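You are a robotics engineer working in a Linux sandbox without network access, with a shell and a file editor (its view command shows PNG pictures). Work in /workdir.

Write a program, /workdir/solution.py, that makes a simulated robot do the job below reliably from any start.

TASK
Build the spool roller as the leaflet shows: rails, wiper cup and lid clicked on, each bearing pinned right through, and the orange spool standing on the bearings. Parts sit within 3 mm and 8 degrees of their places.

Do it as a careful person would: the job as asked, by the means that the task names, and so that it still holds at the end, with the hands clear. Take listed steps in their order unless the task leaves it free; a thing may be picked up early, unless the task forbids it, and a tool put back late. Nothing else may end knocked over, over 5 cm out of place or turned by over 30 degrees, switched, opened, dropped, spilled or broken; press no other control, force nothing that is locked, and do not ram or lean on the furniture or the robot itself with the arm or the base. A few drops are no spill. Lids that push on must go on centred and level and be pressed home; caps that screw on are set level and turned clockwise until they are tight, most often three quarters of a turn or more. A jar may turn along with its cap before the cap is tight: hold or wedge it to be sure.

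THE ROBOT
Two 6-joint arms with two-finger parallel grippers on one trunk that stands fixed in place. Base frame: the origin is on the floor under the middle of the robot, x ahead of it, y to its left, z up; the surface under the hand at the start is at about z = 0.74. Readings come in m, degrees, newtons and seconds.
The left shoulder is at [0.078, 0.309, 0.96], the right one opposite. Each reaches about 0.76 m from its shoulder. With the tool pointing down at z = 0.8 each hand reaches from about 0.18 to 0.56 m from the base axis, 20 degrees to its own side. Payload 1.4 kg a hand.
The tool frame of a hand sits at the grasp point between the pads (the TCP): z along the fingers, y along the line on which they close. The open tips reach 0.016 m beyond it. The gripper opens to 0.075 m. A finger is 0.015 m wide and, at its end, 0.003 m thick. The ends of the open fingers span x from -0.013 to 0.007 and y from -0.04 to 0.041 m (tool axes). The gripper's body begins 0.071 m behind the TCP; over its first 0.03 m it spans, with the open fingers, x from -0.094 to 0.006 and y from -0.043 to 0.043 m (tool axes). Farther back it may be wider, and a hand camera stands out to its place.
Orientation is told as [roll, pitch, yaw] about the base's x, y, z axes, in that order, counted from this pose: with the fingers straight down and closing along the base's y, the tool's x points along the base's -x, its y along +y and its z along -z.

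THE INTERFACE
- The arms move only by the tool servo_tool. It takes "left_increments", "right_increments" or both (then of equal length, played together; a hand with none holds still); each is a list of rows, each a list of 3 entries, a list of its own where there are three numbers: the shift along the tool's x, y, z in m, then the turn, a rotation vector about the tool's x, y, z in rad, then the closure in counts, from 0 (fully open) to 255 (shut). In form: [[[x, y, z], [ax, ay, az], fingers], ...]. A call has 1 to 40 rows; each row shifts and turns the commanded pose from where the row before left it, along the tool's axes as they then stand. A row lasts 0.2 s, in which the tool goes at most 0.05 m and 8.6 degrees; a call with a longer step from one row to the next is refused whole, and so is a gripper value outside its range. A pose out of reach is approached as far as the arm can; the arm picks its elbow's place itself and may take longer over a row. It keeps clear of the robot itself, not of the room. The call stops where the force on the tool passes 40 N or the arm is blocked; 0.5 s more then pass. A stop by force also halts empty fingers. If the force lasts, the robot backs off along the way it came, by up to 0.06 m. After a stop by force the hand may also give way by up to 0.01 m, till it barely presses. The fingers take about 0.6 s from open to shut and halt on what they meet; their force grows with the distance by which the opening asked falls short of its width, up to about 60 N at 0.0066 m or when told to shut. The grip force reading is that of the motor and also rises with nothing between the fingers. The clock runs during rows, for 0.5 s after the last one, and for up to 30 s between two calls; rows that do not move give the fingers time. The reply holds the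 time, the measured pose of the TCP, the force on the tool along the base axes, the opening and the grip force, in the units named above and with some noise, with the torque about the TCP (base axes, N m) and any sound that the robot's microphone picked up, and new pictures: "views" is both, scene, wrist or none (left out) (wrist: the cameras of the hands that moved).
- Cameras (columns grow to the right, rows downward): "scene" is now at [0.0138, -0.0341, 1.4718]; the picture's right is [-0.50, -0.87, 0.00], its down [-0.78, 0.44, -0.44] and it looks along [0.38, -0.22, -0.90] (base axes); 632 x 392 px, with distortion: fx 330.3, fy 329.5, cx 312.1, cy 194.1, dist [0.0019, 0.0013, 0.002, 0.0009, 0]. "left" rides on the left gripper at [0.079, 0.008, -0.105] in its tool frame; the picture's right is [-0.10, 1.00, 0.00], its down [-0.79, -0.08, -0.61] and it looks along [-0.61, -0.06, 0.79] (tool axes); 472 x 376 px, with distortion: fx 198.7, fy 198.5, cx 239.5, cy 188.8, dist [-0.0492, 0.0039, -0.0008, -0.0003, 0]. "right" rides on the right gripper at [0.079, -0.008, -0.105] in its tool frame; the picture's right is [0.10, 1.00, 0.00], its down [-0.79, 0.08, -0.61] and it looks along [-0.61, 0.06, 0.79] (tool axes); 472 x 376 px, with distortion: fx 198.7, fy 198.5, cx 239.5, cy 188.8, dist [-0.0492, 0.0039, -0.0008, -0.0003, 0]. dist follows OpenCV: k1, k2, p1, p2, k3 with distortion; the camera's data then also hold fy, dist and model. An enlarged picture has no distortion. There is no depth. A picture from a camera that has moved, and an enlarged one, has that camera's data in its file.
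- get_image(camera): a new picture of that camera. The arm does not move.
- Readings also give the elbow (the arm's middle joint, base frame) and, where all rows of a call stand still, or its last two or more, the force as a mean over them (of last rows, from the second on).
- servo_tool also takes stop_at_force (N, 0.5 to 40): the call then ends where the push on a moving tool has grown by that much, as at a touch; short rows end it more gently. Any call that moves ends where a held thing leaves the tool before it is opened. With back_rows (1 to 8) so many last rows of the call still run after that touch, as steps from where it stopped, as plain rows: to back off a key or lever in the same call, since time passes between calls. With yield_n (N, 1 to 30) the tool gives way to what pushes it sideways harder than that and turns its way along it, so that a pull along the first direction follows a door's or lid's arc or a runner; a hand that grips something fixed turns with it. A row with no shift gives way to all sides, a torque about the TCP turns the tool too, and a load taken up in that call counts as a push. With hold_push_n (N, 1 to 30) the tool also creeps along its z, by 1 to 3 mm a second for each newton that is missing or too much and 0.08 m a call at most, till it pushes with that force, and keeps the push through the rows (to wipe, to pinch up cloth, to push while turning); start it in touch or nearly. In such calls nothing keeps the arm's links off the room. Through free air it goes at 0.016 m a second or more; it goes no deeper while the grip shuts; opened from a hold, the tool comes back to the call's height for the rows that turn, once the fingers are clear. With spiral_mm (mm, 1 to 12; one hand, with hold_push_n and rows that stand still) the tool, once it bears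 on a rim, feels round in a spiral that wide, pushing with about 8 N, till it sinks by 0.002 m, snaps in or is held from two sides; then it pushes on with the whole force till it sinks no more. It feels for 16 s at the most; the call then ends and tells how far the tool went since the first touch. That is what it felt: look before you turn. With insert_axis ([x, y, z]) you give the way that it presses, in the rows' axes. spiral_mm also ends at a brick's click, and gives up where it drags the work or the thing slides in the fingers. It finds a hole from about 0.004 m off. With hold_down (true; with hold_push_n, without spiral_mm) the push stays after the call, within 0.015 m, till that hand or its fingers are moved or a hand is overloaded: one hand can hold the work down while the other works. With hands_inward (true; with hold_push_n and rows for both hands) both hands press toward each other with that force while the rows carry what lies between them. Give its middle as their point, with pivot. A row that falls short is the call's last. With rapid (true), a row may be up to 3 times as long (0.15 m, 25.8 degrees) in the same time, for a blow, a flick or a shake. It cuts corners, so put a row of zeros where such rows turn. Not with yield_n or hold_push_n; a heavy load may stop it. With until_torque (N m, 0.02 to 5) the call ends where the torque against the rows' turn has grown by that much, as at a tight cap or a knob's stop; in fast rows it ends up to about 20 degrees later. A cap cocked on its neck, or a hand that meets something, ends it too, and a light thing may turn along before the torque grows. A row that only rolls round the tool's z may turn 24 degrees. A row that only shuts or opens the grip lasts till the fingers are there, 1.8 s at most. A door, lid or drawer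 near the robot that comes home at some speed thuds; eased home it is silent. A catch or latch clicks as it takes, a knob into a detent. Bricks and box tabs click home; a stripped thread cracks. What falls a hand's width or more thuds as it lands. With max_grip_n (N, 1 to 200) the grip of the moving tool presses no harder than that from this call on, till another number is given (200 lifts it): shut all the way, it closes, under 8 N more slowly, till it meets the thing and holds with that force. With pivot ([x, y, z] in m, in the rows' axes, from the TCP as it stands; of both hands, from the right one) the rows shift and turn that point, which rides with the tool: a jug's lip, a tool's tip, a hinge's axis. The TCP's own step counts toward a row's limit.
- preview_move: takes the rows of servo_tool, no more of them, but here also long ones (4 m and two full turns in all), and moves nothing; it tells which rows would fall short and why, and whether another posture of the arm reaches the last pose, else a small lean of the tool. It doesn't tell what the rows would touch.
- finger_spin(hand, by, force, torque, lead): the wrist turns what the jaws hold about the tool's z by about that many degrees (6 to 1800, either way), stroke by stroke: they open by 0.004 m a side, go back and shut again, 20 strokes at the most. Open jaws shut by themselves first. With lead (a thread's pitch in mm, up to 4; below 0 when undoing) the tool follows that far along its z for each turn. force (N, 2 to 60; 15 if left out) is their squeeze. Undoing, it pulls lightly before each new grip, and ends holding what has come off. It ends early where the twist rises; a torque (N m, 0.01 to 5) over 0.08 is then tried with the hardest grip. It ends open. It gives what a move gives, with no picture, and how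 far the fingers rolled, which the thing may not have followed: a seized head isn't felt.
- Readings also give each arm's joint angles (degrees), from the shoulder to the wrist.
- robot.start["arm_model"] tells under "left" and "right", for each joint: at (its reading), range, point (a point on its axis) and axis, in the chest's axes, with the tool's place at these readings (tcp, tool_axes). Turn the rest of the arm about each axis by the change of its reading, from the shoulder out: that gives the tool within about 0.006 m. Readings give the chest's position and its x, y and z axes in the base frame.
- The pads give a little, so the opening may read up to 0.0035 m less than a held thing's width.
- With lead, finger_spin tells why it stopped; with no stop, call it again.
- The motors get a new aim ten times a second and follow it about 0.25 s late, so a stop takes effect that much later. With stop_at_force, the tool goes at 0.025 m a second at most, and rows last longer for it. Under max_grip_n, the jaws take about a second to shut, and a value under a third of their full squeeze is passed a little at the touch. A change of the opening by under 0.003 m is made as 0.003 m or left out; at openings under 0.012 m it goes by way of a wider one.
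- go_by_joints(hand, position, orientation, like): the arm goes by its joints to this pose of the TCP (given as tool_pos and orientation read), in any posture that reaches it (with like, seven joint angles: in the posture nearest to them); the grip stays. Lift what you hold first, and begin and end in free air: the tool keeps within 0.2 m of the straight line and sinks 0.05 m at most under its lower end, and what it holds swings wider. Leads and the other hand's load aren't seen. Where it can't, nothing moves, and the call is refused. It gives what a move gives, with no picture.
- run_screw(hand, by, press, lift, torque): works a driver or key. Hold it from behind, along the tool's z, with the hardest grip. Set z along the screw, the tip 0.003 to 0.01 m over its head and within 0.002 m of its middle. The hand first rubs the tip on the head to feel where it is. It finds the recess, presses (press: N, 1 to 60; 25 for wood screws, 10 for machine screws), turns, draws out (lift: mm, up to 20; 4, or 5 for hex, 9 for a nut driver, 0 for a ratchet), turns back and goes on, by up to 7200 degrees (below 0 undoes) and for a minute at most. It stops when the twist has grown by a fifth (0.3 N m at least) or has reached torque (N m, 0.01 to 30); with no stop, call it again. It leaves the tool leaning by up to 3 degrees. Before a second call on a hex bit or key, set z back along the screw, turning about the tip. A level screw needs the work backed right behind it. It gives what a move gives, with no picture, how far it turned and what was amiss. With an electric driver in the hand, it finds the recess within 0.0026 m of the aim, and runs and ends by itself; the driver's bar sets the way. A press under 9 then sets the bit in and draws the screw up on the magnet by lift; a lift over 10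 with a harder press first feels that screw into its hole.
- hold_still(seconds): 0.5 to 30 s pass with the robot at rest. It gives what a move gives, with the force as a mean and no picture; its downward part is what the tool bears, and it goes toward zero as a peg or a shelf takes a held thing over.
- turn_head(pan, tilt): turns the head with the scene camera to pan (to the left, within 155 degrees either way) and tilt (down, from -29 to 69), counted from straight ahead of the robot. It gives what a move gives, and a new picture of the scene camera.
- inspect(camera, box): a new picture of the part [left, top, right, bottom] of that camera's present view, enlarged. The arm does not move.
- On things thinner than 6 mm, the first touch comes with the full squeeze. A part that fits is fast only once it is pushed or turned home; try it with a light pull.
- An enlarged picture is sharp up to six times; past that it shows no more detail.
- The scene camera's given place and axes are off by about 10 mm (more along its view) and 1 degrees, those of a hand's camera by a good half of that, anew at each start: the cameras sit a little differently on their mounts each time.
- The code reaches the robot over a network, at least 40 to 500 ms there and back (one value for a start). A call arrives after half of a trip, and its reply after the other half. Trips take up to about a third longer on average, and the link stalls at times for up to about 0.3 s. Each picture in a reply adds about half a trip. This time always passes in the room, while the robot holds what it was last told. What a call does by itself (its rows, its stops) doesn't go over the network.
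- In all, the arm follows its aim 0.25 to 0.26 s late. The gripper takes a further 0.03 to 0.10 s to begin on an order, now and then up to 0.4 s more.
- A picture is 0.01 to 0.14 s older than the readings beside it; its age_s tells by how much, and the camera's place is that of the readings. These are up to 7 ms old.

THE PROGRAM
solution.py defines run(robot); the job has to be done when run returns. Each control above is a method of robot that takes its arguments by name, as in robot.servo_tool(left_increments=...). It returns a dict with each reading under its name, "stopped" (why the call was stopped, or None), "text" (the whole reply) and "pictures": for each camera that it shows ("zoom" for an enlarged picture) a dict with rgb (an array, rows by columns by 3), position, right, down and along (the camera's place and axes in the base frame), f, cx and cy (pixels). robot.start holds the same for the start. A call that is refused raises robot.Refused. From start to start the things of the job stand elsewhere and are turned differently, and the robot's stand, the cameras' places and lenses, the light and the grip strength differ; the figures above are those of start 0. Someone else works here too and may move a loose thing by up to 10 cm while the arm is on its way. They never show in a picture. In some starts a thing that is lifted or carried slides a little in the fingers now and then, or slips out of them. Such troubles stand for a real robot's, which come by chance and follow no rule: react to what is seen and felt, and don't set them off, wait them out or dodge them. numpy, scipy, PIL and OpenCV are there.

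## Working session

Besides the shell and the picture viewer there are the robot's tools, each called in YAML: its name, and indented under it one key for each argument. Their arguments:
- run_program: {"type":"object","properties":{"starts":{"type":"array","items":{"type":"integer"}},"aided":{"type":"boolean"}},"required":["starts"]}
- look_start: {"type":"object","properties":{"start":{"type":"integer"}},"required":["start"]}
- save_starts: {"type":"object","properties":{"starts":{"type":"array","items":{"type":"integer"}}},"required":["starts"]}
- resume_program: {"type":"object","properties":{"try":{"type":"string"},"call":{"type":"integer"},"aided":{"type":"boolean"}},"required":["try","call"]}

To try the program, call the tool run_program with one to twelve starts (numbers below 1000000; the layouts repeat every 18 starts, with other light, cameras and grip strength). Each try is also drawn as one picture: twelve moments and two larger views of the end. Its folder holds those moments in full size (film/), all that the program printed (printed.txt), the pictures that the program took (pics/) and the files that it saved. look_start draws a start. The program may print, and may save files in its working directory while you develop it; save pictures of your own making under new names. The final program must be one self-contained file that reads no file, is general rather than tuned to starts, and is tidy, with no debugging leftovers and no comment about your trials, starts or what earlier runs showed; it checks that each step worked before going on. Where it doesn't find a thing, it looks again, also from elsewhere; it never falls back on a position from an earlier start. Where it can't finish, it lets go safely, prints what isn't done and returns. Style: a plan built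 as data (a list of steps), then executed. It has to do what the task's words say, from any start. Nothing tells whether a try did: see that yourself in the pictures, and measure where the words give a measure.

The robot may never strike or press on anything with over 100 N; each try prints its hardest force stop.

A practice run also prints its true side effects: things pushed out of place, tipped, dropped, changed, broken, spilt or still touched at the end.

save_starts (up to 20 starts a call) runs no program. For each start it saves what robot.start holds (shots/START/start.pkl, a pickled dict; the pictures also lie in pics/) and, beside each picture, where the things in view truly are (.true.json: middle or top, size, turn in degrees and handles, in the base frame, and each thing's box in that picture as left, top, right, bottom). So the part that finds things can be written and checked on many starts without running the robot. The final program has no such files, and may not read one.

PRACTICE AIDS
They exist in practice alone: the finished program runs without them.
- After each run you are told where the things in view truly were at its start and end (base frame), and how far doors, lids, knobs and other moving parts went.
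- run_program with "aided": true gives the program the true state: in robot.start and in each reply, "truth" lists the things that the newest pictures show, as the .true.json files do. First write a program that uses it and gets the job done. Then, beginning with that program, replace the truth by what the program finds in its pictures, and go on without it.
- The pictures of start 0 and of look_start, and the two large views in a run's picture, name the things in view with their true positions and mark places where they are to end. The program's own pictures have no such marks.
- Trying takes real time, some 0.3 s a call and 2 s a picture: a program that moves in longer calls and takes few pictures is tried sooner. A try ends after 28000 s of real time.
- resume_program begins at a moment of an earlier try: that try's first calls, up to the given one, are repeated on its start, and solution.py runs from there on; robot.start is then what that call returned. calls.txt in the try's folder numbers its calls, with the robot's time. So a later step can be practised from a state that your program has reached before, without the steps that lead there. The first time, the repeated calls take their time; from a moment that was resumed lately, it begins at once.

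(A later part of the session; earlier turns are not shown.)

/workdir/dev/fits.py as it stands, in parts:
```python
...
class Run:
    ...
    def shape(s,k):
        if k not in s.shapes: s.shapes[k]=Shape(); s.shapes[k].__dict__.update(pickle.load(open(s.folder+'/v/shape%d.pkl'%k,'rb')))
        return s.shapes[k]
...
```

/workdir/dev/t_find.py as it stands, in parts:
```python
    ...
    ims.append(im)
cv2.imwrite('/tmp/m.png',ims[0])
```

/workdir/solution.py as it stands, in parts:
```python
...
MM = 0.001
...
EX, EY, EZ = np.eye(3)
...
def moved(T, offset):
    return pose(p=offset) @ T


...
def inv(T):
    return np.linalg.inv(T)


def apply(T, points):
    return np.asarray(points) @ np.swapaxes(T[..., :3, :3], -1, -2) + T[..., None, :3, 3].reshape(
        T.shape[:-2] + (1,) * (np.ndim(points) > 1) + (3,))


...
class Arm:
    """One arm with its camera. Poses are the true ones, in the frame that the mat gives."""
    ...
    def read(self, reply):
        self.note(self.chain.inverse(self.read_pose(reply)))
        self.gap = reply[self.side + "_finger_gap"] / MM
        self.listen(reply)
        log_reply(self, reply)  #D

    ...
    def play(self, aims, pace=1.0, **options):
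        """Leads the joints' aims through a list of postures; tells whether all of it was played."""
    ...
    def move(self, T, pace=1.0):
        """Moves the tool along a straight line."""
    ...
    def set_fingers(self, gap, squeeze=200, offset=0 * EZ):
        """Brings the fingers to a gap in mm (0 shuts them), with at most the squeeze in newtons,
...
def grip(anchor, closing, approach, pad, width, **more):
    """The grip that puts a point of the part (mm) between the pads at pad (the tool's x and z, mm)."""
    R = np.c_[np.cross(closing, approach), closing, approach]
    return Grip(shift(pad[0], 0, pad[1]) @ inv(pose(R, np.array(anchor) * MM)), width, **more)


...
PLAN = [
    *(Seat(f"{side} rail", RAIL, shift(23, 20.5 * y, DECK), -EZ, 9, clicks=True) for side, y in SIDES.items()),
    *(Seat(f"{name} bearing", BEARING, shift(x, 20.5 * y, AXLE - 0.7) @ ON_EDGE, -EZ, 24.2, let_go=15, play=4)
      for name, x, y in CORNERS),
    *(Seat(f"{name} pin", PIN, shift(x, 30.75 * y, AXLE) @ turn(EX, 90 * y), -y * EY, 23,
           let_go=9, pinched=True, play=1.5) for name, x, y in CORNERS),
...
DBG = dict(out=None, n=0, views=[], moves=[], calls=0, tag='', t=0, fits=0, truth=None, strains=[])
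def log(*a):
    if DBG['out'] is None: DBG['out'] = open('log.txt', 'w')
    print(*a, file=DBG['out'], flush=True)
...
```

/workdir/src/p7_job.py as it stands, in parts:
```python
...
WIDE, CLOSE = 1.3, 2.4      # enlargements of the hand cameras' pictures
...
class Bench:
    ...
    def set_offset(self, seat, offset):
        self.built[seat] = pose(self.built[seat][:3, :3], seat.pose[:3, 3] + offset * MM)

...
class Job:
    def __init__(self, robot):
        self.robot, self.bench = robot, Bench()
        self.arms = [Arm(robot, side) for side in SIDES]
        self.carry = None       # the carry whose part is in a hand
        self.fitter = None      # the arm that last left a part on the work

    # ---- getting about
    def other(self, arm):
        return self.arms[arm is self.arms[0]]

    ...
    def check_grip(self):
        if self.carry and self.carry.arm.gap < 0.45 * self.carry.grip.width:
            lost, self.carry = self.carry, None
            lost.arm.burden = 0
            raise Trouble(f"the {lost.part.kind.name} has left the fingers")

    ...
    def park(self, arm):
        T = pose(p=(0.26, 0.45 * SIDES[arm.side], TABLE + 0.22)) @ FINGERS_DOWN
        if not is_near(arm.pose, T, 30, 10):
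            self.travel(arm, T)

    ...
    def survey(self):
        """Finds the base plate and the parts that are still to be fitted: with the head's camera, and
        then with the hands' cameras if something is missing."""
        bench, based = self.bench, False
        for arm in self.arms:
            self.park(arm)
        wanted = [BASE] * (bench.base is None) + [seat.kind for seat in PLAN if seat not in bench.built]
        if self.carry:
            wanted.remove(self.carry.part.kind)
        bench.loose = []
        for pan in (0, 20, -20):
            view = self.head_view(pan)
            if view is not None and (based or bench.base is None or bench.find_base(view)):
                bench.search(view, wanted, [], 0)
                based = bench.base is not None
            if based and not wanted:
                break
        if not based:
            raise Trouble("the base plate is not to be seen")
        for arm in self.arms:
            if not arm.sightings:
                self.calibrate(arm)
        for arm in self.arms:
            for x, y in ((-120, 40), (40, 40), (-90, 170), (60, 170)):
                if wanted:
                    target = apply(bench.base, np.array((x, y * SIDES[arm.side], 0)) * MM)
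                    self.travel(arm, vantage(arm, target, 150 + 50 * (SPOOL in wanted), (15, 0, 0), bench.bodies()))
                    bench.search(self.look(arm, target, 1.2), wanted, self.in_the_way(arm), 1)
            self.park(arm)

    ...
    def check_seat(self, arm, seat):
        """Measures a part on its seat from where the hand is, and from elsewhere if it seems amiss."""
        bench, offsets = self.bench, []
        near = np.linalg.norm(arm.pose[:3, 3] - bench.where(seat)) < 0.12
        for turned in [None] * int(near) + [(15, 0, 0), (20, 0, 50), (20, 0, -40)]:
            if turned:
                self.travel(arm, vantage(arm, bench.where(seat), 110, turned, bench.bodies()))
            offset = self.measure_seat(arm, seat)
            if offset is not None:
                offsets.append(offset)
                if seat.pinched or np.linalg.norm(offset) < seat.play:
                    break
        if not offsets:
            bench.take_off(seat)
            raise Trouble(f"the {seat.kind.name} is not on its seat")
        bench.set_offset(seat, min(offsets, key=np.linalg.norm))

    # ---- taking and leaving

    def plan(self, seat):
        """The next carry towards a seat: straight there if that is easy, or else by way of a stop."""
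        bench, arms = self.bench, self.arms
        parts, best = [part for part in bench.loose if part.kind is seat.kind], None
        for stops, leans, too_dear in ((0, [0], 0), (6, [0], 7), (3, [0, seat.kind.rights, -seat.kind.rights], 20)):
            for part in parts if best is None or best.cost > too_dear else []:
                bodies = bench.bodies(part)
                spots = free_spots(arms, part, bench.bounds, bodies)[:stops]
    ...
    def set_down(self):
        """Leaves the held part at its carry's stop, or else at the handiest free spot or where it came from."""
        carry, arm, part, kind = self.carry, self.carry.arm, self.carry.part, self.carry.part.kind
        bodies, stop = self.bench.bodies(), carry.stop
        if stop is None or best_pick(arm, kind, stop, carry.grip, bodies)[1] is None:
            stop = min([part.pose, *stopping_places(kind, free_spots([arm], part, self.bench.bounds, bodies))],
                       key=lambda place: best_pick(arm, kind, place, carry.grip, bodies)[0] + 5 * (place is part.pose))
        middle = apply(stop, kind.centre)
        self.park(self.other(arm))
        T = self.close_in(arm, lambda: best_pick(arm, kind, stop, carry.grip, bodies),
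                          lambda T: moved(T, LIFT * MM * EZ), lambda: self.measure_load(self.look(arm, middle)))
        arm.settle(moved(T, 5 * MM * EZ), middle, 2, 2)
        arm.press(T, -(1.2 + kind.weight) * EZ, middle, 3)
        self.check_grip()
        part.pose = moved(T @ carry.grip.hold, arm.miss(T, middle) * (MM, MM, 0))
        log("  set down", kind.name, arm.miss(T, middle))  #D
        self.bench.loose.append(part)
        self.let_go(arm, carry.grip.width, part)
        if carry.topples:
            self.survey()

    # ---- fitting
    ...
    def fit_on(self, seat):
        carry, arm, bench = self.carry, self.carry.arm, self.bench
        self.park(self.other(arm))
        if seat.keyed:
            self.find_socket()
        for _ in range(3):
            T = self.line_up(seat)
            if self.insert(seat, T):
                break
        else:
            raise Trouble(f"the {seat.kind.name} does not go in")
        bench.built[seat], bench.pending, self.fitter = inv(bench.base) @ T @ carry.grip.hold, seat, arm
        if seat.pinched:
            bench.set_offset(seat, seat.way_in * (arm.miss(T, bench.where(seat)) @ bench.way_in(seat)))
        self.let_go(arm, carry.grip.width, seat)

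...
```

```bash
cd /workdir && python3 - <<'E'
p='src/p7_job.py'; s=open(p).read()
def rep(a,b):
    global s
    assert s.count(a)==1,(a,s.count(a)); s=s.replace(a,b)
rep('''        self.fitter = None      # the arm that last left a part on the work
''','''        self.fitter = self.arms[0]      # the arm that was last at the work
''')
rep('''        self.carry = None       # the carry whose part is in a hand
''','''        self.carry = None               # the carry whose part is in a hand
''')
rep('''        then with the hands' cameras if something is missing."""''','''        then with the hands' cameras if something is missing. Gives the kinds that stay missing."""''')
rep('''            self.park(arm)

    def calibrate''','''            self.park(arm)
        return wanted

    def calibrate''')
rep('''        bench.set_offset(seat, min(offsets, key=np.linalg.norm))
''','''        bench.set_offset(seat, min(offsets, key=np.linalg.norm))

    def look_afresh(self, seat):
        """Surveys the bench; a part that is nowhere to be seen there may have fallen onto its seat."""
        bench = self.bench
        if seat.kind in self.survey() and not self.carry and seat not in bench.built:
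            bench.built[seat], bench.pending = seat.pose, seat
            bench.set_offset(seat, -seat.way_in * seat.let_go * seat.pinched)
            with suppress(Trouble):
                self.check_seat(self.fitter, seat)
''')
rep('''        carry, arm, bench = self.carry, self.carry.arm, self.bench
        self.park(self.other(arm))
        if seat.keyed:''','''        carry, bench = self.carry, self.bench
        arm = self.fitter = carry.arm
        self.park(self.other(arm))
        if seat.keyed:''')
rep('''        bench.built[seat], bench.pending, self.fitter = inv(bench.base) @ T @ carry.grip.hold, seat, arm
''','''        bench.built[seat], bench.pending = inv(bench.base) @ T @ carry.grip.hold, seat
''')
rep('''                    self.survey()
                if any(''','''                    self.look_afresh(seat)
                if any(''')
open(p,'w').write(s)
E
cat > dev/x_drop.py <<'E'

# ---- experiment: the fingers open at random moments
ATTEMPTS = 4
X = dict(job=None, rng=None, drops={}, stage=None)
def slip(arm, why):
    job = X['job']; X['drops'].pop(DBG['tag'])
    T = arm.pose @ job.carry.grip.hold
    log('DROP', DBG['tag'], why, 'from', (apply(T, job.carry.part.kind.centre) - job.bench.base[:3, 3]) / MM, 't', DBG['t'])
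    arm.set_fingers(min(arm.gap + 12, 75), arm.squeeze); arm.play([arm.aim] * 3); arm.set_fingers(0, arm.squeeze)
    r = job.robot.get_image(camera='scene')
    log('   gap after', arm.gap)
_init, _lift, _follow, _line_up, _head = Job.__init__, Job.lift, Arm.follow, Job.line_up, Job.head_view
def init(self, robot):
    _init(self, robot); X['job'] = self
    rng = X['rng'] = np.random.default_rng(int(robot.start['pictures']['scene']['rgb'].sum()))
    for seat in PLAN:
        if rng.random() < SHARE.get(seat.kind.name, 0): X['drops'][seat.name] = rng.choice(['lift', 'travel', 'standoff', 'mouth'], p=STAGES)
    log('DROPS', X['drops'])
def lift(self):
    if X['drops'].get(DBG['tag']) == 'lift':
        arm = self.carry.arm; arm.move(moved(arm.pose, X['rng'].uniform(10, 30) * MM * EZ)); slip(arm, 'lift')
    _lift(self)
def follow(self, way, pace=1.0):
    job = X['job']; stage = X['drops'].get(DBG['tag'])
    if job.carry and job.carry.arm is self and stage == 'travel' and len(way) > 8:
        k = X['rng'].integers(1, len(way) - 1); _follow(self, way[:k], pace); slip(self, 'travel %d/%d' % (k, len(way))); way = way[k:]
    return _follow(self, way, pace)
_look = Job.look_at_work
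def look_at_work(self, arm, point, zoom=WIDE):
    if self.carry and X['drops'].get(DBG['tag']) == 'standoff':
        slip(arm, 'standoff'); self.check_grip()
    return _look(self, arm, point, zoom)
def line_up(self, seat):
    T = _line_up(self, seat)
    if X['drops'].get(DBG['tag']) == 'mouth':
        slip(self.carry.arm, 'mouth'); self.check_grip()
    return T
def head_view(self, pan):
    view = _head(self, pan)
    if pan == 0 and self.bench.base is not None:
        name = DBG['tag'].split()[-1]
        for t in self.robot.get_image(camera='scene').get('truth') or []:
            if name in t['name']: log('TRUTH', t['name'], (np.array(t['centre']) - self.bench.base[:3, 3]) / MM, 'yaw', t.get('yaw'), 'tilt', t.get('tilt'))
    return view
Job.__init__, Job.lift, Arm.follow, Job.line_up, Job.head_view, Job.look_at_work = init, lift, follow, line_up, head_view, look_at_work
SHARE = dict(rail=.2, bearing=.2, pin=.25, cup=.4, plug=.5, lid=.6, spool=.9); STAGES = [.2, .5, .15, .15]
E
python3 build.py dev dev/x_drop.py && tail -3 solution.py | cut -c1-100; grep -n "truth" dev/x1.py | head -5
```

```text
    return view
Job.__init__, Job.lift, Arm.follow, Job.line_up, Job.head_view, Job.look_at_work = init, lift, follo
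SHARE = dict(rail=.2, bearing=.2, pin=.25, cup=.4, plug=.5, lid=.6, spool=.9); STAGES = [.2, .5, .15
15:        for t in {(t['name'],tuple(t['centre'])):t for t in r['truth']+s.robot.start['truth']}.values():
34:    def truth(s,name):
35:        return [(t['centre'],t['yaw'],t['tilt']) for t in (DBG['truth'] or []) if name in t['name']]
53:        part.pose=f.change@part.pose; log('part at',part.pose[:3,3]*1000,s.truth(part.kind.name))
97:        log('truth',s.truth(part.kind.name),s.truth('base'))
```

run_program:
  starts: [342,343,344,346,347,348,349,350,351,353,318,320]
  aided: true

```text
start 342: the program ran to its end; ended at 1384 s after 864 calls; force stops 0; side effects: sr lid on the floor; picture: runs/039_start342/film.png
truly, at the start (base frame, m): ball bearing middle [0.385, 0.04, 0.758], turned 0.0 degrees; white axle pin middle [0.403, 0.11, 0.759], turned 0.0 degrees; ball bearing middle [0.449, 0.04, 0.758], turned 0.0 degrees; white axle pin middle [0.451, 0.11, 0.759], turned 180.0 degrees; ball bearing middle [0.513, 0.04, 0.758], turned 0.0 degrees; white axle pin middle [0.499, 0.11, 0.759], turned 180.0 degrees; ball bearing middle [0.577, 0.04, 0.758], turned 0.0 degrees; white axle pin middle [0.547, 0.11, 0.759], turned 0.0 degrees; yellow felt plug middle [0.287, 0.056, 0.753], turned 147.0 degrees; orange filament spool middle [0.495, -0.35, 0.816], turned -85.0 degrees; blue rail middle [0.417, -0.205, 0.758], turned -95.0 degrees; blue rail middle [0.486, -0.28, 0.758], turned -68.0 degrees; green wiper cup middle [0.329, -0.106, 0.754], turned -105.0 degrees; green wiper lid middle [0.303, -0.193, 0.752], turned -178.0 degrees; roller base middle [0.482, -0.11, 0.75], turned -90.0 degrees; blue whistle middle [0.407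, 0.363, 0.748], turned -10.0 degrees
truly, at the end (base frame, m): ball bearing middle [0.547, -0.089, 0.778], turned 1.0 degrees; white axle pin middle [0.547, -0.085, 0.779], turned -180.0 degrees; ball bearing middle [0.463, -0.09, 0.778], turned -2.0 degrees; white axle pin middle [0.463, -0.135, 0.779], turned 180.0 degrees; ball bearing middle [0.547, -0.131, 0.778], turned 179.0 degrees; white axle pin middle [0.463, -0.085, 0.779], turned 180.0 degrees; ball bearing middle [0.463, -0.13, 0.778], turned 180.0 degrees; white axle pin middle [0.547, -0.136, 0.779], turned 180.0 degrees; yellow felt plug middle [0.41, -0.11, 0.777], turned 124.0 degrees; orange filament spool middle [0.495, -0.35, 0.816], turned -85.0 degrees; blue rail middle [0.505, -0.089, 0.77], turned -90.0 degrees; blue rail middle [0.504, -0.131, 0.77], turned -90.0 degrees; green wiper cup middle [0.411, -0.109, 0.766], turned 180.0 degrees; blue whistle middle [0.407, 0.363, 0.748], turned -10.0 degrees; white toy box right lid wing middle [0.388, 0.557, 0.741], turned to 0.0 degrees (shut 90.0, open 0.0); white toy box lid flap middle [0.49, 0.47, 0.741], turned to 0.0 degrees (shut 90.0, open 0.0)
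truly, parts that move: white toy box right lid wing turns from 90 (shut) to 0 (open) degrees: 0 at the start, 0 to 0 on the way, 0 at the end; white toy box lid flap turns from 90 (shut) to 0 (open) degrees: 0 at the start, 0 to 0 on the way, 0 at the end
near left pin: the pin has left the fingers
near right pin: the pin has left the fingers
wiper cup: the cup has left the fingers
felt plug: the plug has left the fingers
wiper lid: the lid has left the fingers
wiper lid: no lid is to be seen
wiper lid: no lid is to be seen
wiper lid: no lid is to be seen
Not done: wiper lid, spool

start 343: the program ran to its end; ended at 327 s after 232 calls; force stops 0; side effects: none; picture: runs/039_start343/film.png
truly, at the start (base frame, m): ball bearing middle [0.385, 0.09, 0.758], turned 0.0 degrees; white axle pin middle [0.403, 0.161, 0.759], turned 0.0 degrees; ball bearing middle [0.449, 0.09, 0.758], turned 0.0 degrees; white axle pin middle [0.451, 0.161, 0.759], turned 180.0 degrees; ball bearing middle [0.513, 0.09, 0.758], turned 0.0 degrees; white axle pin middle [0.499, 0.161, 0.759], turned 180.0 degrees; ball bearing middle [0.577, 0.09, 0.758], turned 0.0 degrees; white axle pin middle [0.547, 0.161, 0.759], turned 0.0 degrees; yellow felt plug middle [0.31, -0.06, 0.753], turned 156.0 degrees; orange filament spool middle [0.495, -0.3, 0.816], turned -85.0 degrees; blue rail middle [0.437, -0.137, 0.758], turned -89.0 degrees; blue rail middle [0.523, -0.221, 0.758], turned -119.0 degrees; green wiper cup middle [0.306, 0.064, 0.754], turned -14.0 degrees; green wiper lid middle [0.292, -0.133, 0.752], turned -29.0 degrees; roller base middle [0.482, -0.06, 0.75], turned -90.0 degrees; blue whistle middle [0.407, 0.413, 0.748], turned -10.0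 degrees
truly, at the end (base frame, m): ball bearing middle [0.548, -0.039, 0.778], turned 1.0 degrees; white axle pin middle [0.403, 0.161, 0.759], turned 0.0 degrees; ball bearing middle [0.464, -0.04, 0.778], turned 0.0 degrees; white axle pin middle [0.451, 0.161, 0.759], turned 180.0 degrees; ball bearing middle [0.546, -0.013, 0.755], turned -1.0 degrees; white axle pin middle [0.499, 0.161, 0.759], turned 180.0 degrees; ball bearing middle [0.546, -0.081, 0.778], turned -1.0 degrees; white axle pin middle [0.547, 0.161, 0.759], turned 0.0 degrees; yellow felt plug middle [0.31, -0.06, 0.753], turned 156.0 degrees; orange filament spool middle [0.495, -0.3, 0.816], turned -85.0 degrees; blue rail middle [0.505, -0.039, 0.77], turned -90.0 degrees; blue rail middle [0.505, -0.08, 0.77], turned -90.0 degrees; green wiper cup middle [0.306, 0.064, 0.754], turned -14.0 degrees; green wiper lid middle [0.292, -0.133, 0.752], turned -29.0 degrees; blue whistle middle [0.407, 0.413, 0.748], turned -10.0 degrees; white toy box right lid wing middle [0.387, 0.607, 0.741], turned to 0.0 degrees (shut 90.0, open 0.0)
truly, parts that move: white toy box right lid wing turns from 90 (shut) to 0 (open) degrees: 0 at the start, 0 to 0 on the way, 0 at the end
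far right bearing: the bearing has left the fingers
near right bearing: no bearing can be reached
near right bearing: no bearing can be reached
near right bearing: no bearing can be reached
near right bearing: no bearing can be reached
Not done: near right bearing, far left pin, near left pin, far right pin, near right pin, wiper cup, felt plug, wiper lid, spool

start 344: the program ran to its end; ended at 863 s after 568 calls; force stops 0; side effects: none; picture: runs/039_start344/film.png
truly, at the start (base frame, m): ball bearing middle [0.435, 0.09, 0.758], turned 0.0 degrees; white axle pin middle [0.453, 0.16, 0.759], turned 0.0 degrees; ball bearing middle [0.499, 0.09, 0.758], turned 0.0 degrees; white axle pin middle [0.501, 0.16, 0.759], turned 180.0 degrees; ball bearing middle [0.563, 0.09, 0.758], turned 0.0 degrees; white axle pin middle [0.549, 0.16, 0.759], turned 180.0 degrees; ball bearing middle [0.627, 0.09, 0.758], turned 0.0 degrees; white axle pin middle [0.597, 0.16, 0.759], turned 0.0 degrees; yellow felt plug middle [0.621, 0.031, 0.753], turned 33.0 degrees; orange filament spool middle [0.545, -0.3, 0.816], turned -85.0 degrees; blue rail middle [0.454, -0.135, 0.758], turned -99.0 degrees; blue rail middle [0.578, -0.233, 0.758], turned -98.0 degrees; green wiper cup middle [0.38, -0.031, 0.754], turned -29.0 degrees; green wiper lid middle [0.348, -0.174, 0.752], turned 180.0 degrees; white toy box right lid wing middle [0.438, 0.607, 0.741], turned to 0.0 degrees (shut 90.0, open 0.0); blue whistle middle [0.457, 0.413, 0.748], turned -10.0 degrees
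truly, at the end (base frame, m): ball bearing middle [0.597, -0.039, 0.778], turned 0.0 degrees; white axle pin middle [0.597, -0.035, 0.779], turned -180.0 degrees; ball bearing middle [0.513, -0.039, 0.778], turned -1.0 degrees; white axle pin middle [0.505, 0.159, 0.758], turned -51.0 degrees; ball bearing middle [0.597, -0.08, 0.778], turned -1.0 degrees; white axle pin middle [0.513, -0.034, 0.779], turned 179.0 degrees; ball bearing middle [0.513, -0.08, 0.778], turned -1.0 degrees; white axle pin middle [0.597, -0.086, 0.779], turned 179.0 degrees; yellow felt plug middle [0.621, 0.031, 0.753], turned 33.0 degrees; orange filament spool middle [0.545, -0.3, 0.816], turned -85.0 degrees; blue rail middle [0.555, -0.039, 0.77], turned -91.0 degrees; blue rail middle [0.555, -0.08, 0.77], turned -91.0 degrees; green wiper cup middle [0.38, -0.031, 0.754], turned -29.0 degrees; green wiper lid middle [0.348, -0.174, 0.752], turned 180.0 degrees; blue whistle middle [0.457, 0.413, 0.748], turned -10.0 degrees; white toy box right lid wing middle [0.438, 0.607, 0.741], turned to 0.0 degrees (shut 90.0, open 0.0)
truly, parts that move: white toy box right lid wing turns from 90 (shut) to 0 (open) degrees: 0 at the start, 0 to 0 on the way, 0 at the end
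near left pin: the pin has left the fingers
near right pin: the pin is not where it was
near right pin: the pin is not where it was
near right pin: no pin is to be seen
near right pin: no pin is to be seen
Not done: near right pin, wiper cup, felt plug, wiper lid, spool

start 346: the program ran to its end; ended at 942 s after 669 calls; force stops 0; side effects: none; picture: runs/039_start346/film.png
truly, at the start (base frame, m): ball bearing middle [0.435, 0.19, 0.758], turned 0.0 degrees; white axle pin middle [0.453, 0.26, 0.759], turned 0.0 degrees; ball bearing middle [0.499, 0.19, 0.758], turned 0.0 degrees; white axle pin middle [0.501, 0.26, 0.759], turned 180.0 degrees; ball bearing middle [0.563, 0.19, 0.758], turned 0.0 degrees; white axle pin middle [0.549, 0.26, 0.759], turned 180.0 degrees; ball bearing middle [0.627, 0.19, 0.758], turned 0.0 degrees; white axle pin middle [0.597, 0.26, 0.759], turned 0.0 degrees; yellow felt plug middle [0.378, 0.146, 0.753], turned -63.0 degrees; orange filament spool middle [0.545, -0.2, 0.816], turned -85.0 degrees; blue rail middle [0.55, -0.042, 0.758], turned -73.0 degrees; blue rail middle [0.497, -0.131, 0.758], turned -76.0 degrees; green wiper cup middle [0.392, 0.244, 0.754], turned -120.0 degrees; green wiper lid middle [0.384, -0.008, 0.752], turned -90.0 degrees; roller base middle [0.532, 0.04, 0.75], turned -90.0 degrees; blue whistle middle [0.457, 0.513, 0.748], turned -10.0 degrees
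truly, at the end (base frame, m): ball bearing middle [0.435, 0.19, 0.758], turned 0.0 degrees; white axle pin middle [0.453, 0.26, 0.759], turned 0.0 degrees; ball bearing middle [0.499, 0.19, 0.758], turned 0.0 degrees; white axle pin middle [0.501, 0.26, 0.759], turned 180.0 degrees; ball bearing middle [0.563, 0.19, 0.758], turned 0.0 degrees; white axle pin middle [0.549, 0.26, 0.759], turned 180.0 degrees; ball bearing middle [0.627, 0.19, 0.758], turned 0.0 degrees; white axle pin middle [0.597, 0.26, 0.759], turned 0.0 degrees; yellow felt plug middle [0.378, 0.146, 0.753], turned -63.0 degrees; orange filament spool middle [0.545, -0.2, 0.816], turned -85.0 degrees; blue rail middle [0.557, 0.039, 0.767], turned -90.0 degrees; blue rail middle [0.516, -0.094, 0.758], turned -70.0 degrees; green wiper cup middle [0.392, 0.244, 0.754], turned -120.0 degrees; green wiper lid middle [0.384, -0.008, 0.752], turned -90.0 degrees; blue whistle middle [0.457, 0.513, 0.748], turned -10.0 degrees; yellow boat middle [0.567, 0.52, 0.75], turned 8.0 degrees
left rail: the rail has left the fingers
left rail: the rail does not go in
left rail: the rail does not go in
left rail: the rail does not go in
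Not done: left rail, right rail, far left bearing, near left bearing, far right bearing, near right bearing, far left pin, near left pin, far right pin, near right pin, wiper cup, felt plug, wiper lid, spool

start 347: the program ran to its end; ended at 680 s after 416 calls; force stops 0; side effects: none; picture: runs/039_start347/film.png
truly, at the start (base frame, m): ball bearing middle [0.285, 0.14, 0.758], turned 0.0 degrees; white axle pin middle [0.303, 0.21, 0.759], turned 0.0 degrees; ball bearing middle [0.349, 0.14, 0.758], turned 0.0 degrees; white axle pin middle [0.351, 0.21, 0.759], turned 180.0 degrees; ball bearing middle [0.413, 0.14, 0.758], turned 0.0 degrees; white axle pin middle [0.399, 0.21, 0.759], turned 180.0 degrees; ball bearing middle [0.477, 0.14, 0.758], turned 0.0 degrees; white axle pin middle [0.447, 0.21, 0.759], turned 0.0 degrees; yellow felt plug middle [0.442, 0.271, 0.753], turned -69.0 degrees; orange filament spool middle [0.395, -0.25, 0.816], turned -85.0 degrees; blue rail middle [0.375, -0.108, 0.758], turned -97.0 degrees; blue rail middle [0.287, -0.175, 0.758], turned -107.0 degrees; green wiper cup middle [0.232, 0.207, 0.754], turned 17.0 degrees; green wiper lid middle [0.195, -0.059, 0.752], turned -1.0 degrees; roller base middle [0.382, -0.01, 0.75], turned -90.0 degrees; blue whistle middle [0.307, 0.463, 0.748], turned -10.0 degrees
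truly, at the end (base frame, m): ball bearing middle [0.425, -0.007, 0.767], turned -8.0 degrees; white axle pin middle [0.303, 0.21, 0.759], turned 0.0 degrees; ball bearing middle [0.447, 0.01, 0.778], turned -3.0 degrees; white axle pin middle [0.351, 0.21, 0.759], turned 180.0 degrees; ball bearing middle [0.362, 0.01, 0.778], turned 0.0 degrees; white axle pin middle [0.399, 0.21, 0.759], turned 180.0 degrees; ball bearing middle [0.446, -0.03, 0.778], turned -1.0 degrees; white axle pin middle [0.447, 0.21, 0.759], turned 0.0 degrees; yellow felt plug middle [0.442, 0.271, 0.753], turned -69.0 degrees; orange filament spool middle [0.395, -0.25, 0.816], turned -85.0 degrees; blue rail middle [0.405, 0.01, 0.77], turned -90.0 degrees; blue rail middle [0.405, -0.031, 0.77], turned -90.0 degrees; green wiper cup middle [0.232, 0.207, 0.754], turned 17.0 degrees; green wiper lid middle [0.195, -0.059, 0.752], turned -1.0 degrees; blue whistle middle [0.307, 0.463, 0.748], turned -10.0 degrees; yellow boat middle [0.417, 0.47, 0.75], turned 8.0 degrees
far right bearing: the bearing has left the fingers
near right bearing: no bearing is to be seen
near right bearing: no bearing is to be seen
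near right bearing: no bearing can be reached
near right bearing: no bearing is to be seen
Not done: near right bearing, far left pin, near left pin, far right pin, near right pin, wiper cup, felt plug, wiper lid, spool

start 348: the program ran to its end; ended at 463 s after 326 calls; force stops 0; side effects: none; picture: runs/039_start348/film.png
truly, at the start (base frame, m): ball bearing middle [0.385, 0.04, 0.758], turned 0.0 degrees; white axle pin middle [0.403, 0.11, 0.759], turned 0.0 degrees; ball bearing middle [0.449, 0.04, 0.758], turned 0.0 degrees; white axle pin middle [0.451, 0.11, 0.759], turned 180.0 degrees; ball bearing middle [0.513, 0.04, 0.758], turned 0.0 degrees; white axle pin middle [0.499, 0.11, 0.759], turned 180.0 degrees; ball bearing middle [0.577, 0.04, 0.758], turned 0.0 degrees; white axle pin middle [0.547, 0.11, 0.759], turned 0.0 degrees; yellow felt plug middle [0.584, -0.024, 0.753], turned 133.0 degrees; orange filament spool middle [0.495, -0.35, 0.816], turned -85.0 degrees; blue rail middle [0.393, -0.194, 0.758], turned -95.0 degrees; blue rail middle [0.46, -0.272, 0.758], turned -74.0 degrees; green wiper cup middle [0.288, 0.056, 0.754], turned 55.0 degrees; green wiper lid middle [0.355, -0.077, 0.752], turned -58.0 degrees; blue whistle middle [0.407, 0.363, 0.748], turned -10.0 degrees; white toy box right lid wing middle [0.388, 0.557, 0.741], turned to 0.0 degrees (shut 90.0, open 0.0)
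truly, at the end (base frame, m): ball bearing middle [0.548, -0.09, 0.778], turned 0.0 degrees; white axle pin middle [0.403, 0.11, 0.759], turned 0.0 degrees; ball bearing middle [0.464, -0.09, 0.778], turned 180.0 degrees; white axle pin middle [0.451, 0.11, 0.759], turned 180.0 degrees; ball bearing middle [0.546, -0.131, 0.778], turned 180.0 degrees; white axle pin middle [0.499, 0.11, 0.759], turned 180.0 degrees; ball bearing middle [0.425, -0.101, 0.761], turned 15.0 degrees; white axle pin middle [0.547, 0.11, 0.759], turned 0.0 degrees; yellow felt plug middle [0.584, -0.024, 0.753], turned 133.0 degrees; orange filament spool middle [0.495, -0.35, 0.816], turned -85.0 degrees; blue rail middle [0.505, -0.09, 0.77], turned -90.0 degrees; blue rail middle [0.505, -0.131, 0.77], turned -90.0 degrees; green wiper cup middle [0.288, 0.056, 0.754], turned 55.0 degrees; green wiper lid middle [0.355, -0.077, 0.752], turned -58.0 degrees; blue whistle middle [0.407, 0.363, 0.748], turned -10.0 degrees; white toy box right lid wing middle [0.388, 0.557, 0.741], turned to 0.0 degrees (shut 90.0, open 0.0)
truly, parts that move: white toy box right lid wing turns from 90 (shut) to 0 (open) degrees: 0 at the start, 0 to 0 on the way, 0 at the end
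near right bearing: the bearing has left the fingers
near right bearing: the bearing is not where it was
near right bearing: no bearing can be reached
near right bearing: no bearing can be reached
Not done: near right bearing, far left pin, near left pin, far right pin, near right pin, wiper cup, felt plug, wiper lid, spool

start 349: the program ran to its end; ended at 543 s after 377 calls; force stops 0; side effects: none; picture: runs/039_start349/film.png
truly, at the start (base frame, m): ball bearing middle [0.435, 0.19, 0.758], turned 0.0 degrees; white axle pin middle [0.453, 0.26, 0.759], turned 0.0 degrees; ball bearing middle [0.499, 0.19, 0.758], turned 0.0 degrees; white axle pin middle [0.501, 0.26, 0.759], turned 180.0 degrees; ball bearing middle [0.563, 0.19, 0.758], turned 0.0 degrees; white axle pin middle [0.549, 0.26, 0.759], turned 180.0 degrees; ball bearing middle [0.627, 0.19, 0.758], turned 0.0 degrees; white axle pin middle [0.597, 0.26, 0.759], turned 0.0 degrees; yellow felt plug middle [0.39, 0.031, 0.753], turned -112.0 degrees; orange filament spool middle [0.545, -0.2, 0.816], turned -85.0 degrees; blue rail middle [0.427, -0.056, 0.758], turned -100.0 degrees; blue rail middle [0.588, -0.06, 0.758], turned -88.0 degrees; green wiper cup middle [0.456, 0.132, 0.754], turned 102.0 degrees; green wiper lid middle [0.391, 0.147, 0.752], turned -22.0 degrees; blue whistle middle [0.457, 0.513, 0.748], turned -10.0 degrees; roller base middle [0.532, 0.04, 0.75], turned -90.0 degrees
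truly, at the end (base frame, m): ball bearing middle [0.596, 0.061, 0.778], turned 0.0 degrees; white axle pin middle [0.453, 0.26, 0.759], turned 0.0 degrees; ball bearing middle [0.513, 0.06, 0.778], turned 1.0 degrees; white axle pin middle [0.501, 0.26, 0.759], turned 180.0 degrees; ball bearing middle [0.596, 0.019, 0.778], turned 0.0 degrees; white axle pin middle [0.549, 0.26, 0.759], turned 180.0 degrees; ball bearing middle [0.621, 0.157, 0.744], turned 72.0 degrees; white axle pin middle [0.597, 0.26, 0.759], turned 0.0 degrees; yellow felt plug middle [0.39, 0.031, 0.753], turned -112.0 degrees; orange filament spool middle [0.545, -0.2, 0.816], turned -85.0 degrees; blue rail middle [0.555, 0.06, 0.77], turned -90.0 degrees; blue rail middle [0.555, 0.019, 0.77], turned -90.0 degrees; green wiper cup middle [0.456, 0.132, 0.754], turned 102.0 degrees; green wiper lid middle [0.391, 0.147, 0.752], turned -22.0 degrees; blue whistle middle [0.457, 0.513, 0.748], turned -10.0 degrees; yellow boat middle [0.567, 0.52, 0.75], turned 8.0 degrees
near right bearing: the bearing has left the fingers
near right bearing: the bearing is not where it was
near right bearing: no bearing is to be seen
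near right bearing: no bearing can be reached
Not done: near right bearing, far left pin, near left pin, far right pin, near right pin, wiper cup, felt plug, wiper lid, spool

start 350: the program ran to its end; ended at 1353 s after 729 calls; force stops 0; side effects: none; picture: runs/039_start350/film.png
truly, at the start (base frame, m): ball bearing middle [0.335, 0.14, 0.758], turned 0.0 degrees; white axle pin middle [0.353, 0.21, 0.759], turned 0.0 degrees; ball bearing middle [0.399, 0.14, 0.758], turned 0.0 degrees; white axle pin middle [0.401, 0.21, 0.759], turned 180.0 degrees; ball bearing middle [0.463, 0.14, 0.758], turned 0.0 degrees; white axle pin middle [0.449, 0.21, 0.759], turned 180.0 degrees; ball bearing middle [0.527, 0.14, 0.758], turned 0.0 degrees; white axle pin middle [0.497, 0.21, 0.759], turned 0.0 degrees; yellow felt plug middle [0.368, 0.337, 0.753], turned -152.0 degrees; orange filament spool middle [0.445, -0.25, 0.816], turned -85.0 degrees; blue rail middle [0.392, -0.076, 0.758], turned -86.0 degrees; blue rail middle [0.369, -0.164, 0.758], turned -121.0 degrees; green wiper cup middle [0.27, 0.038, 0.754], turned 143.0 degrees; green wiper lid middle [0.264, -0.122, 0.752], turned 132.0 degrees; roller base middle [0.432, -0.01, 0.75], turned -90.0 degrees; blue whistle middle [0.357, 0.463, 0.748], turned -10.0 degrees
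truly, at the end (base frame, m): ball bearing middle [0.413, 0.01, 0.778], turned -3.0 degrees; white axle pin middle [0.442, 0.166, 0.754], turned 48.0 degrees; ball bearing middle [0.497, 0.01, 0.778], turned -177.0 degrees; white axle pin middle [0.497, 0.016, 0.779], turned 0.0 degrees; ball bearing middle [0.497, -0.03, 0.778], turned -1.0 degrees; white axle pin middle [0.413, 0.016, 0.779], turned 180.0 degrees; ball bearing middle [0.413, -0.031, 0.778], turned 0.0 degrees; white axle pin middle [0.497, -0.035, 0.779], turned 180.0 degrees; yellow felt plug middle [0.368, 0.337, 0.753], turned -152.0 degrees; orange filament spool middle [0.445, -0.25, 0.816], turned -85.0 degrees; blue rail middle [0.455, 0.011, 0.77], turned -90.0 degrees; blue rail middle [0.455, -0.03, 0.77], turned -90.0 degrees; green wiper cup middle [0.27, 0.038, 0.754], turned 143.0 degrees; green wiper lid middle [0.264, -0.122, 0.752], turned 132.0 degrees; blue whistle middle [0.357, 0.463, 0.748], turned -10.0 degrees; yellow boat middle [0.467, 0.47, 0.75], turned 8.0 degrees
far left bearing: the bearing has left the fingers
far left pin: the pin has left the fingers
far left pin: the pin is not where it was
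far left pin: the pin is not where it was
far right pin: the pin has left the fingers
near right pin: no pin is to be seen
near right pin: no pin is to be seen
near right pin: the pin is not where it was
near right pin: the pin is not where it was
Not done: near right pin, wiper cup, felt plug, wiper lid, spool

start 351: the program ran to its end; ended at 1419 s after 741 calls; force stops 0; side effects: none; picture: runs/039_start351/film.png
truly, at the start (base frame, m): ball bearing middle [0.335, 0.19, 0.758], turned 0.0 degrees; white axle pin middle [0.353, 0.26, 0.759], turned 0.0 degrees; ball bearing middle [0.399, 0.19, 0.758], turned 0.0 degrees; white axle pin middle [0.401, 0.26, 0.759], turned 180.0 degrees; ball bearing middle [0.463, 0.19, 0.758], turned 0.0 degrees; white axle pin middle [0.449, 0.26, 0.759], turned 180.0 degrees; ball bearing middle [0.527, 0.19, 0.758], turned 0.0 degrees; white axle pin middle [0.497, 0.26, 0.759], turned 0.0 degrees; yellow felt plug middle [0.451, 0.116, 0.753], turned 53.0 degrees; orange filament spool middle [0.445, -0.2, 0.816], turned -85.0 degrees; blue rail middle [0.424, -0.062, 0.758], turned -87.0 degrees; blue rail middle [0.424, -0.12, 0.758], turned -104.0 degrees; green wiper cup middle [0.269, 0.132, 0.754], turned 158.0 degrees; green wiper lid middle [0.256, -0.128, 0.752], turned 15.0 degrees; roller base middle [0.432, 0.04, 0.75], turned -90.0 degrees; blue whistle middle [0.357, 0.513, 0.748], turned -10.0 degrees
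truly, at the end (base frame, m): ball bearing middle [0.413, 0.06, 0.778], turned -176.0 degrees; white axle pin middle [0.497, 0.065, 0.779], turned -180.0 degrees; ball bearing middle [0.497, 0.06, 0.778], turned 1.0 degrees; white axle pin middle [0.413, 0.065, 0.779], turned 1.0 degrees; ball bearing middle [0.498, 0.019, 0.778], turned 0.0 degrees; white axle pin middle [0.498, 0.014, 0.779], turned -180.0 degrees; ball bearing middle [0.414, 0.019, 0.778], turned 8.0 degrees; white axle pin middle [0.414, 0.014, 0.779], turned -180.0 degrees; yellow felt plug middle [0.361, 0.04, 0.777], turned 38.0 degrees; orange filament spool middle [0.479, -0.293, 0.774], turned 82.0 degrees; blue rail middle [0.455, 0.06, 0.77], turned -90.0 degrees; blue rail middle [0.456, 0.019, 0.77], turned -90.0 degrees; green wiper cup middle [0.361, 0.039, 0.766], turned -180.0 degrees; green wiper lid middle [0.361, 0.039, 0.786], turned 10.0 degrees; blue whistle middle [0.357, 0.513, 0.748], turned -10.0 degrees; yellow boat middle [0.467, 0.52, 0.75], turned 8.0 degrees
far right pin: the pin has left the fingers
near right pin: the hand has no room
spool: the spool has slid in the fingers
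spool: the spool has left the fingers
spool: no spool is to be seen
spool: no spool is to be seen
Not done: spool

start 353: the program ran to its end; ended at 818 s after 520 calls; force stops 0; side effects: none; picture: runs/039_start353/film.png
truly, at the start (base frame, m): ball bearing middle [0.285, 0.09, 0.758], turned 0.0 degrees; white axle pin middle [0.303, 0.16, 0.759], turned 0.0 degrees; ball bearing middle [0.349, 0.09, 0.758], turned 0.0 degrees; white axle pin middle [0.351, 0.16, 0.759], turned 180.0 degrees; ball bearing middle [0.413, 0.09, 0.758], turned 0.0 degrees; white axle pin middle [0.399, 0.16, 0.759], turned 180.0 degrees; ball bearing middle [0.477, 0.09, 0.758], turned 0.0 degrees; white axle pin middle [0.447, 0.16, 0.759], turned 0.0 degrees; yellow felt plug middle [0.459, 0.058, 0.753], turned 3.0 degrees; orange filament spool middle [0.395, -0.3, 0.816], turned -85.0 degrees; blue rail middle [0.414, -0.149, 0.758], turned -73.0 degrees; blue rail middle [0.269, -0.155, 0.758], turned -77.0 degrees; green wiper cup middle [0.261, 0.015, 0.754], turned -27.0 degrees; green wiper lid middle [0.195, -0.026, 0.752], turned -36.0 degrees; roller base middle [0.382, -0.06, 0.75], turned -90.0 degrees; blue whistle middle [0.307, 0.413, 0.748], turned -10.0 degrees
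truly, at the end (base frame, m): ball bearing middle [0.285, 0.09, 0.758], turned 0.0 degrees; white axle pin middle [0.303, 0.16, 0.759], turned 0.0 degrees; ball bearing middle [0.349, 0.09, 0.758], turned 0.0 degrees; white axle pin middle [0.351, 0.16, 0.759], turned 180.0 degrees; ball bearing middle [0.413, 0.09, 0.758], turned 0.0 degrees; white axle pin middle [0.399, 0.16, 0.759], turned 180.0 degrees; ball bearing middle [0.477, 0.09, 0.758], turned 0.0 degrees; white axle pin middle [0.447, 0.16, 0.759], turned 0.0 degrees; yellow felt plug middle [0.459, 0.058, 0.753], turned 3.0 degrees; orange filament spool middle [0.395, -0.3, 0.816], turned -85.0 degrees; blue rail middle [0.405, -0.039, 0.771], turned -90.0 degrees; blue rail middle [0.288, -0.192, 0.758], turned -70.0 degrees; green wiper cup middle [0.261, 0.015, 0.754], turned -27.0 degrees; green wiper lid middle [0.195, -0.026, 0.752], turned -36.0 degrees; blue whistle middle [0.307, 0.413, 0.748], turned -10.0 degrees; yellow boat middle [0.417, 0.42, 0.75], turned 8.0 degrees
left rail: the rail has left the fingers
left rail: the rail is not where it was
left rail: the rail does not go in
left rail: the rail does not go in
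Not done: left rail, right rail, far left bearing, near left bearing, far right bearing, near right bearing, far left pin, near left pin, far right pin, near right pin, wiper cup, felt plug, wiper lid, spool

start 318: the program ran to its end; ended at 1139 s after 699 calls; force stops 0; side effects: none; picture: runs/039_start318/film.png
truly, at the start (base frame, m): ball bearing middle [0.385, 0.14, 0.758], turned 0.0 degrees; white axle pin middle [0.403, 0.21, 0.759], turned 0.0 degrees; ball bearing middle [0.449, 0.14, 0.758], turned 0.0 degrees; white axle pin middle [0.451, 0.21, 0.759], turned 180.0 degrees; ball bearing middle [0.513, 0.14, 0.758], turned 0.0 degrees; white axle pin middle [0.499, 0.21, 0.759], turned 180.0 degrees; ball bearing middle [0.577, 0.14, 0.758], turned 0.0 degrees; white axle pin middle [0.547, 0.21, 0.759], turned 0.0 degrees; yellow felt plug middle [0.371, 0.258, 0.753], turned 57.0 degrees; orange filament spool middle [0.495, -0.25, 0.816], turned -85.0 degrees; blue rail middle [0.441, -0.091, 0.758], turned -88.0 degrees; blue rail middle [0.39, -0.144, 0.758], turned -88.0 degrees; green wiper cup middle [0.293, 0.037, 0.754], turned -118.0 degrees; green wiper lid middle [0.318, -0.073, 0.752], turned 99.0 degrees; roller base middle [0.482, -0.01, 0.75], turned -90.0 degrees; blue whistle middle [0.407, 0.463, 0.748], turned -10.0 degrees
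truly, at the end (base frame, m): ball bearing middle [0.547, 0.01, 0.778], turned 0.0 degrees; white axle pin middle [0.547, 0.015, 0.779], turned 180.0 degrees; ball bearing middle [0.463, 0.01, 0.778], turned 0.0 degrees; white axle pin middle [0.463, 0.015, 0.779], turned 180.0 degrees; ball bearing middle [0.547, -0.031, 0.778], turned -1.0 degrees; white axle pin middle [0.463, -0.035, 0.779], turned 180.0 degrees; ball bearing middle [0.463, -0.03, 0.778], turned 180.0 degrees; white axle pin middle [0.547, -0.036, 0.779], turned 180.0 degrees; yellow felt plug middle [0.413, -0.014, 0.788], turned 36.0 degrees; orange filament spool middle [0.495, -0.25, 0.816], turned -85.0 degrees; blue rail middle [0.505, -0.031, 0.77], turned -90.0 degrees; blue rail middle [0.505, 0.01, 0.77], turned -90.0 degrees; green wiper cup middle [0.411, -0.01, 0.766], turned -90.0 degrees; green wiper lid middle [0.318, -0.073, 0.752], turned 99.0 degrees; blue whistle middle [0.407, 0.463, 0.748], turned -10.0 degrees; white toy box right lid wing middle [0.388, 0.657, 0.741], turned to 0.0 degrees (shut 90.0, open 0.0)
truly, parts that move: white toy box right lid wing turns from 90 (shut) to 0 (open) degrees: 0 at the start, 0 to 0 on the way, 0 at the end
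far right pin: the pin has left the fingers
felt plug: the plug has left the fingers
felt plug: the plug is not where it was
felt plug: the plug is not where it was
felt plug: the plug is not where it was
Not done: felt plug, wiper lid, spool

start 320: the program ran to its end; ended at 1249 s after 780 calls; force stops 0; side effects: none; picture: runs/039_start320/film.png
truly, at the start (base frame, m): ball bearing middle [0.335, 0.19, 0.758], turned 0.0 degrees; white axle pin middle [0.353, 0.26, 0.759], turned 0.0 degrees; ball bearing middle [0.399, 0.19, 0.758], turned 0.0 degrees; white axle pin middle [0.401, 0.26, 0.759], turned 180.0 degrees; ball bearing middle [0.463, 0.19, 0.758], turned 0.0 degrees; white axle pin middle [0.449, 0.26, 0.759], turned 180.0 degrees; ball bearing middle [0.527, 0.19, 0.758], turned 0.0 degrees; white axle pin middle [0.497, 0.26, 0.759], turned 0.0 degrees; yellow felt plug middle [0.333, 0.131, 0.753], turned 61.0 degrees; orange filament spool middle [0.445, -0.2, 0.816], turned -85.0 degrees; blue rail middle [0.45, -0.033, 0.758], turned -84.0 degrees; blue rail middle [0.444, -0.102, 0.758], turned -99.0 degrees; green wiper cup middle [0.279, 0.158, 0.754], turned 68.0 degrees; green wiper lid middle [0.325, -0.082, 0.752], turned -90.0 degrees; roller base middle [0.432, 0.04, 0.75], turned -90.0 degrees; blue whistle middle [0.357, 0.513, 0.748], turned -10.0 degrees
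truly, at the end (base frame, m): ball bearing middle [0.409, 0.049, 0.778], turned 4.0 degrees; white axle pin middle [0.413, 0.003, 0.779], turned -175.0 degrees; ball bearing middle [0.494, 0.056, 0.778], turned 7.0 degrees; white axle pin middle [0.493, 0.062, 0.779], turned -175.0 degrees; ball bearing middle [0.497, 0.017, 0.778], turned 5.0 degrees; white axle pin middle [0.409, 0.055, 0.779], turned -176.0 degrees; ball bearing middle [0.413, 0.008, 0.778], turned -175.0 degrees; white axle pin middle [0.498, 0.011, 0.779], turned -175.0 degrees; yellow felt plug middle [0.36, 0.025, 0.777], turned 61.0 degrees; orange filament spool middle [0.453, 0.032, 0.852], turned 5.0 degrees; blue rail middle [0.451, 0.054, 0.77], turned -85.0 degrees; blue rail middle [0.455, 0.013, 0.77], turned -85.0 degrees; green wiper cup middle [0.36, 0.025, 0.766], turned 95.0 degrees; green wiper lid middle [0.359, 0.025, 0.787], turned -69.0 degrees; blue whistle middle [0.357, 0.513, 0.748], turned -10.0 degrees; yellow boat middle [0.467, 0.52, 0.75], turned 8.0 degrees
right rail: the rail has left the fingers
far left pin: the pin has left the fingers
far right pin: the pin has left the fingers
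felt plug: the plug has left the fingers
wiper lid: the lid has left the fingers
The spool roller is built.
```

```bash
cd /workdir; for d in runs/039_*; do echo "== $d"; grep -E "^DROP |TROUBLE|unclicked" $d/log.txt | cut -c1-110 | sed 's/the [a-z]* has left the fingers/LEFT/' | grep -v LEFT | uniq | head -9; done 2>&1 | head -90
```

```text
== runs/039_start318
DROP left rail mouth from [22.99 20.95 43.2 ] t 115.6
DROP far right pin travel 11/28 from [-38.88 136.21  66.22] t 557.6
DROP felt plug standoff from [-72.74   1.    74.5 ] t 933.5
TROUBLE felt plug the plug is not where it was
== runs/039_start320
DROP right rail travel 12/18 from [ 22.2  -59.49  53.34] t 161.7
DROP far left pin lift from [-81.45 220.32  29.38] t 413.3
DROP far right pin standoff from [ 62.26 -55.46  49.49] t 645.0
DROP felt plug travel 10/21 from [-79.91  48.89  75.66] t 991.5
DROP wiper lid mouth from [-71.12  -1.56  63.94] t 1089.8
== runs/039_start342
DROP near left pin standoff from [-18.21  57.44  52.15] t 443.3
DROP near right pin lift from [-22.58  67.64  14.75] t 683.1
DROP wiper cup travel 5/18 from [-152.48   16.02   61.14] t 856.1
DROP felt plug mouth from [-69.92  -0.13  56.3 ] t 972.4
DROP wiper lid lift from [-181.89  -85.53   37.11] t 1078.3
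TROUBLE wiper lid no lid is to be seen
== runs/039_start343
DROP far right bearing travel 11/18 from [ 62.65  47.52 101.11] t 242.8
TROUBLE near right bearing no bearing can be reached
== runs/039_start344
DROP near left pin lift from [-33.81 221.45  35.  ] t 427.0
TROUBLE near right pin the pin is not where it was
TROUBLE near right pin no pin is to be seen
== runs/039_start346
DROP left rail travel 16/25 from [ 26.04 -11.89  70.25] t 96.8
TROUBLE left rail the rail does not go in
== runs/039_start347
DROP far right bearing travel 35/45 from [ 43.36  12.74 119.29] t 307.6
TROUBLE near right bearing no bearing is to be seen
TROUBLE near right bearing no bearing can be reached
TROUBLE near right bearing no bearing is to be seen
== runs/039_start348
DROP far left bearing mouth from [66.16 19.08 64.37] t 191.7
DROP near right bearing travel 16/18 from [-20.59 -21.2  101.34] t 304.2
TROUBLE near right bearing the bearing is not where it was
TROUBLE near right bearing no bearing can be reached
== runs/039_start349
DROP left rail mouth from [21.98 21.53 38.54] t 100.4
DROP right rail standoff from [ 21.13 -21.28  57.39] t 185.2
DROP far left bearing lift from [-100.13  149.99   24.22] t 241.6
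DROP near right bearing travel 2/20 from [ 88.01 152.09  61.13] t 343.3
TROUBLE near right bearing the bearing is not where it was
TROUBLE near right bearing no bearing is to be seen
TROUBLE near right bearing no bearing can be reached
== runs/039_start350
DROP far left bearing lift from [-34.85 150.88  41.98] t 228.4
DROP far left pin travel 15/32 from [ -0.94 155.98  75.82] t 469.2
TROUBLE far left pin the pin is not where it was
DROP far right pin travel 3/28 from [ 56.73 211.87  69.97] t 828.3
TROUBLE near right pin no pin is to be seen
TROUBLE near right pin the pin is not where it was
== runs/039_start351
DROP far right pin travel 38/41 from [ -77.95 -109.82   68.52] t 552.5
TROUBLE near right pin the hand has no room
TROUBLE spool the spool has slid in the fingers
DROP spool travel 7/21 from [  32.27 -174.28  133.09] t 1148.2
TROUBLE spool no spool is to be seen
== runs/039_start353
DROP left rail standoff from [21.33 19.57 59.51] t 111.2
TROUBLE left rail the rail is not where it was
TROUBLE left rail the rail does not go in
```

```bash
cd /workdir && cat > dev/crop039.py <<'E'
import glob,cv2,numpy as np,sys
ims=[]
for s in (343,344,346,347,348,349,350,353,318):
    f=sorted(glob.glob('/workdir/runs/039_start%d/v/*_head.png'%s))
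    im=cv2.imread(f[-3] if s not in (343,) else f[-1]); h,w=im.shape[:2]
    # crop around the work: find grey base
    hsv=cv2.cvtColor(im,cv2.COLOR_BGR2HSV); m=((hsv[...,0]>92)&(hsv[...,0]<110)&(hsv[...,1]>110)&(hsv[...,2]>150)).astype(np.uint8); m[:, :int(.3*w)]=0; m[:, int(.8*w):]=0
    ys,xs=np.nonzero(m); cx,cy=int(np.median(xs)),int(np.median(ys))
    x0=max(0,cx-400); y0=max(0,cy-150); c=np.zeros((340,520,3),np.uint8); p=im[y0:y0+340,x0:x0+520]; c[:p.shape[0],:p.shape[1]]=p
    cv2.putText(c,str(s),(3,14),0,.5,(255,0,255)); ims.append(c)
cv2.imwrite('/tmp/m.png',np.vstack([np.hstack(ims[k:k+3]) for k in (0,3,6)]))
E
python3 dev/crop039.py
```

```text
(no output)
```

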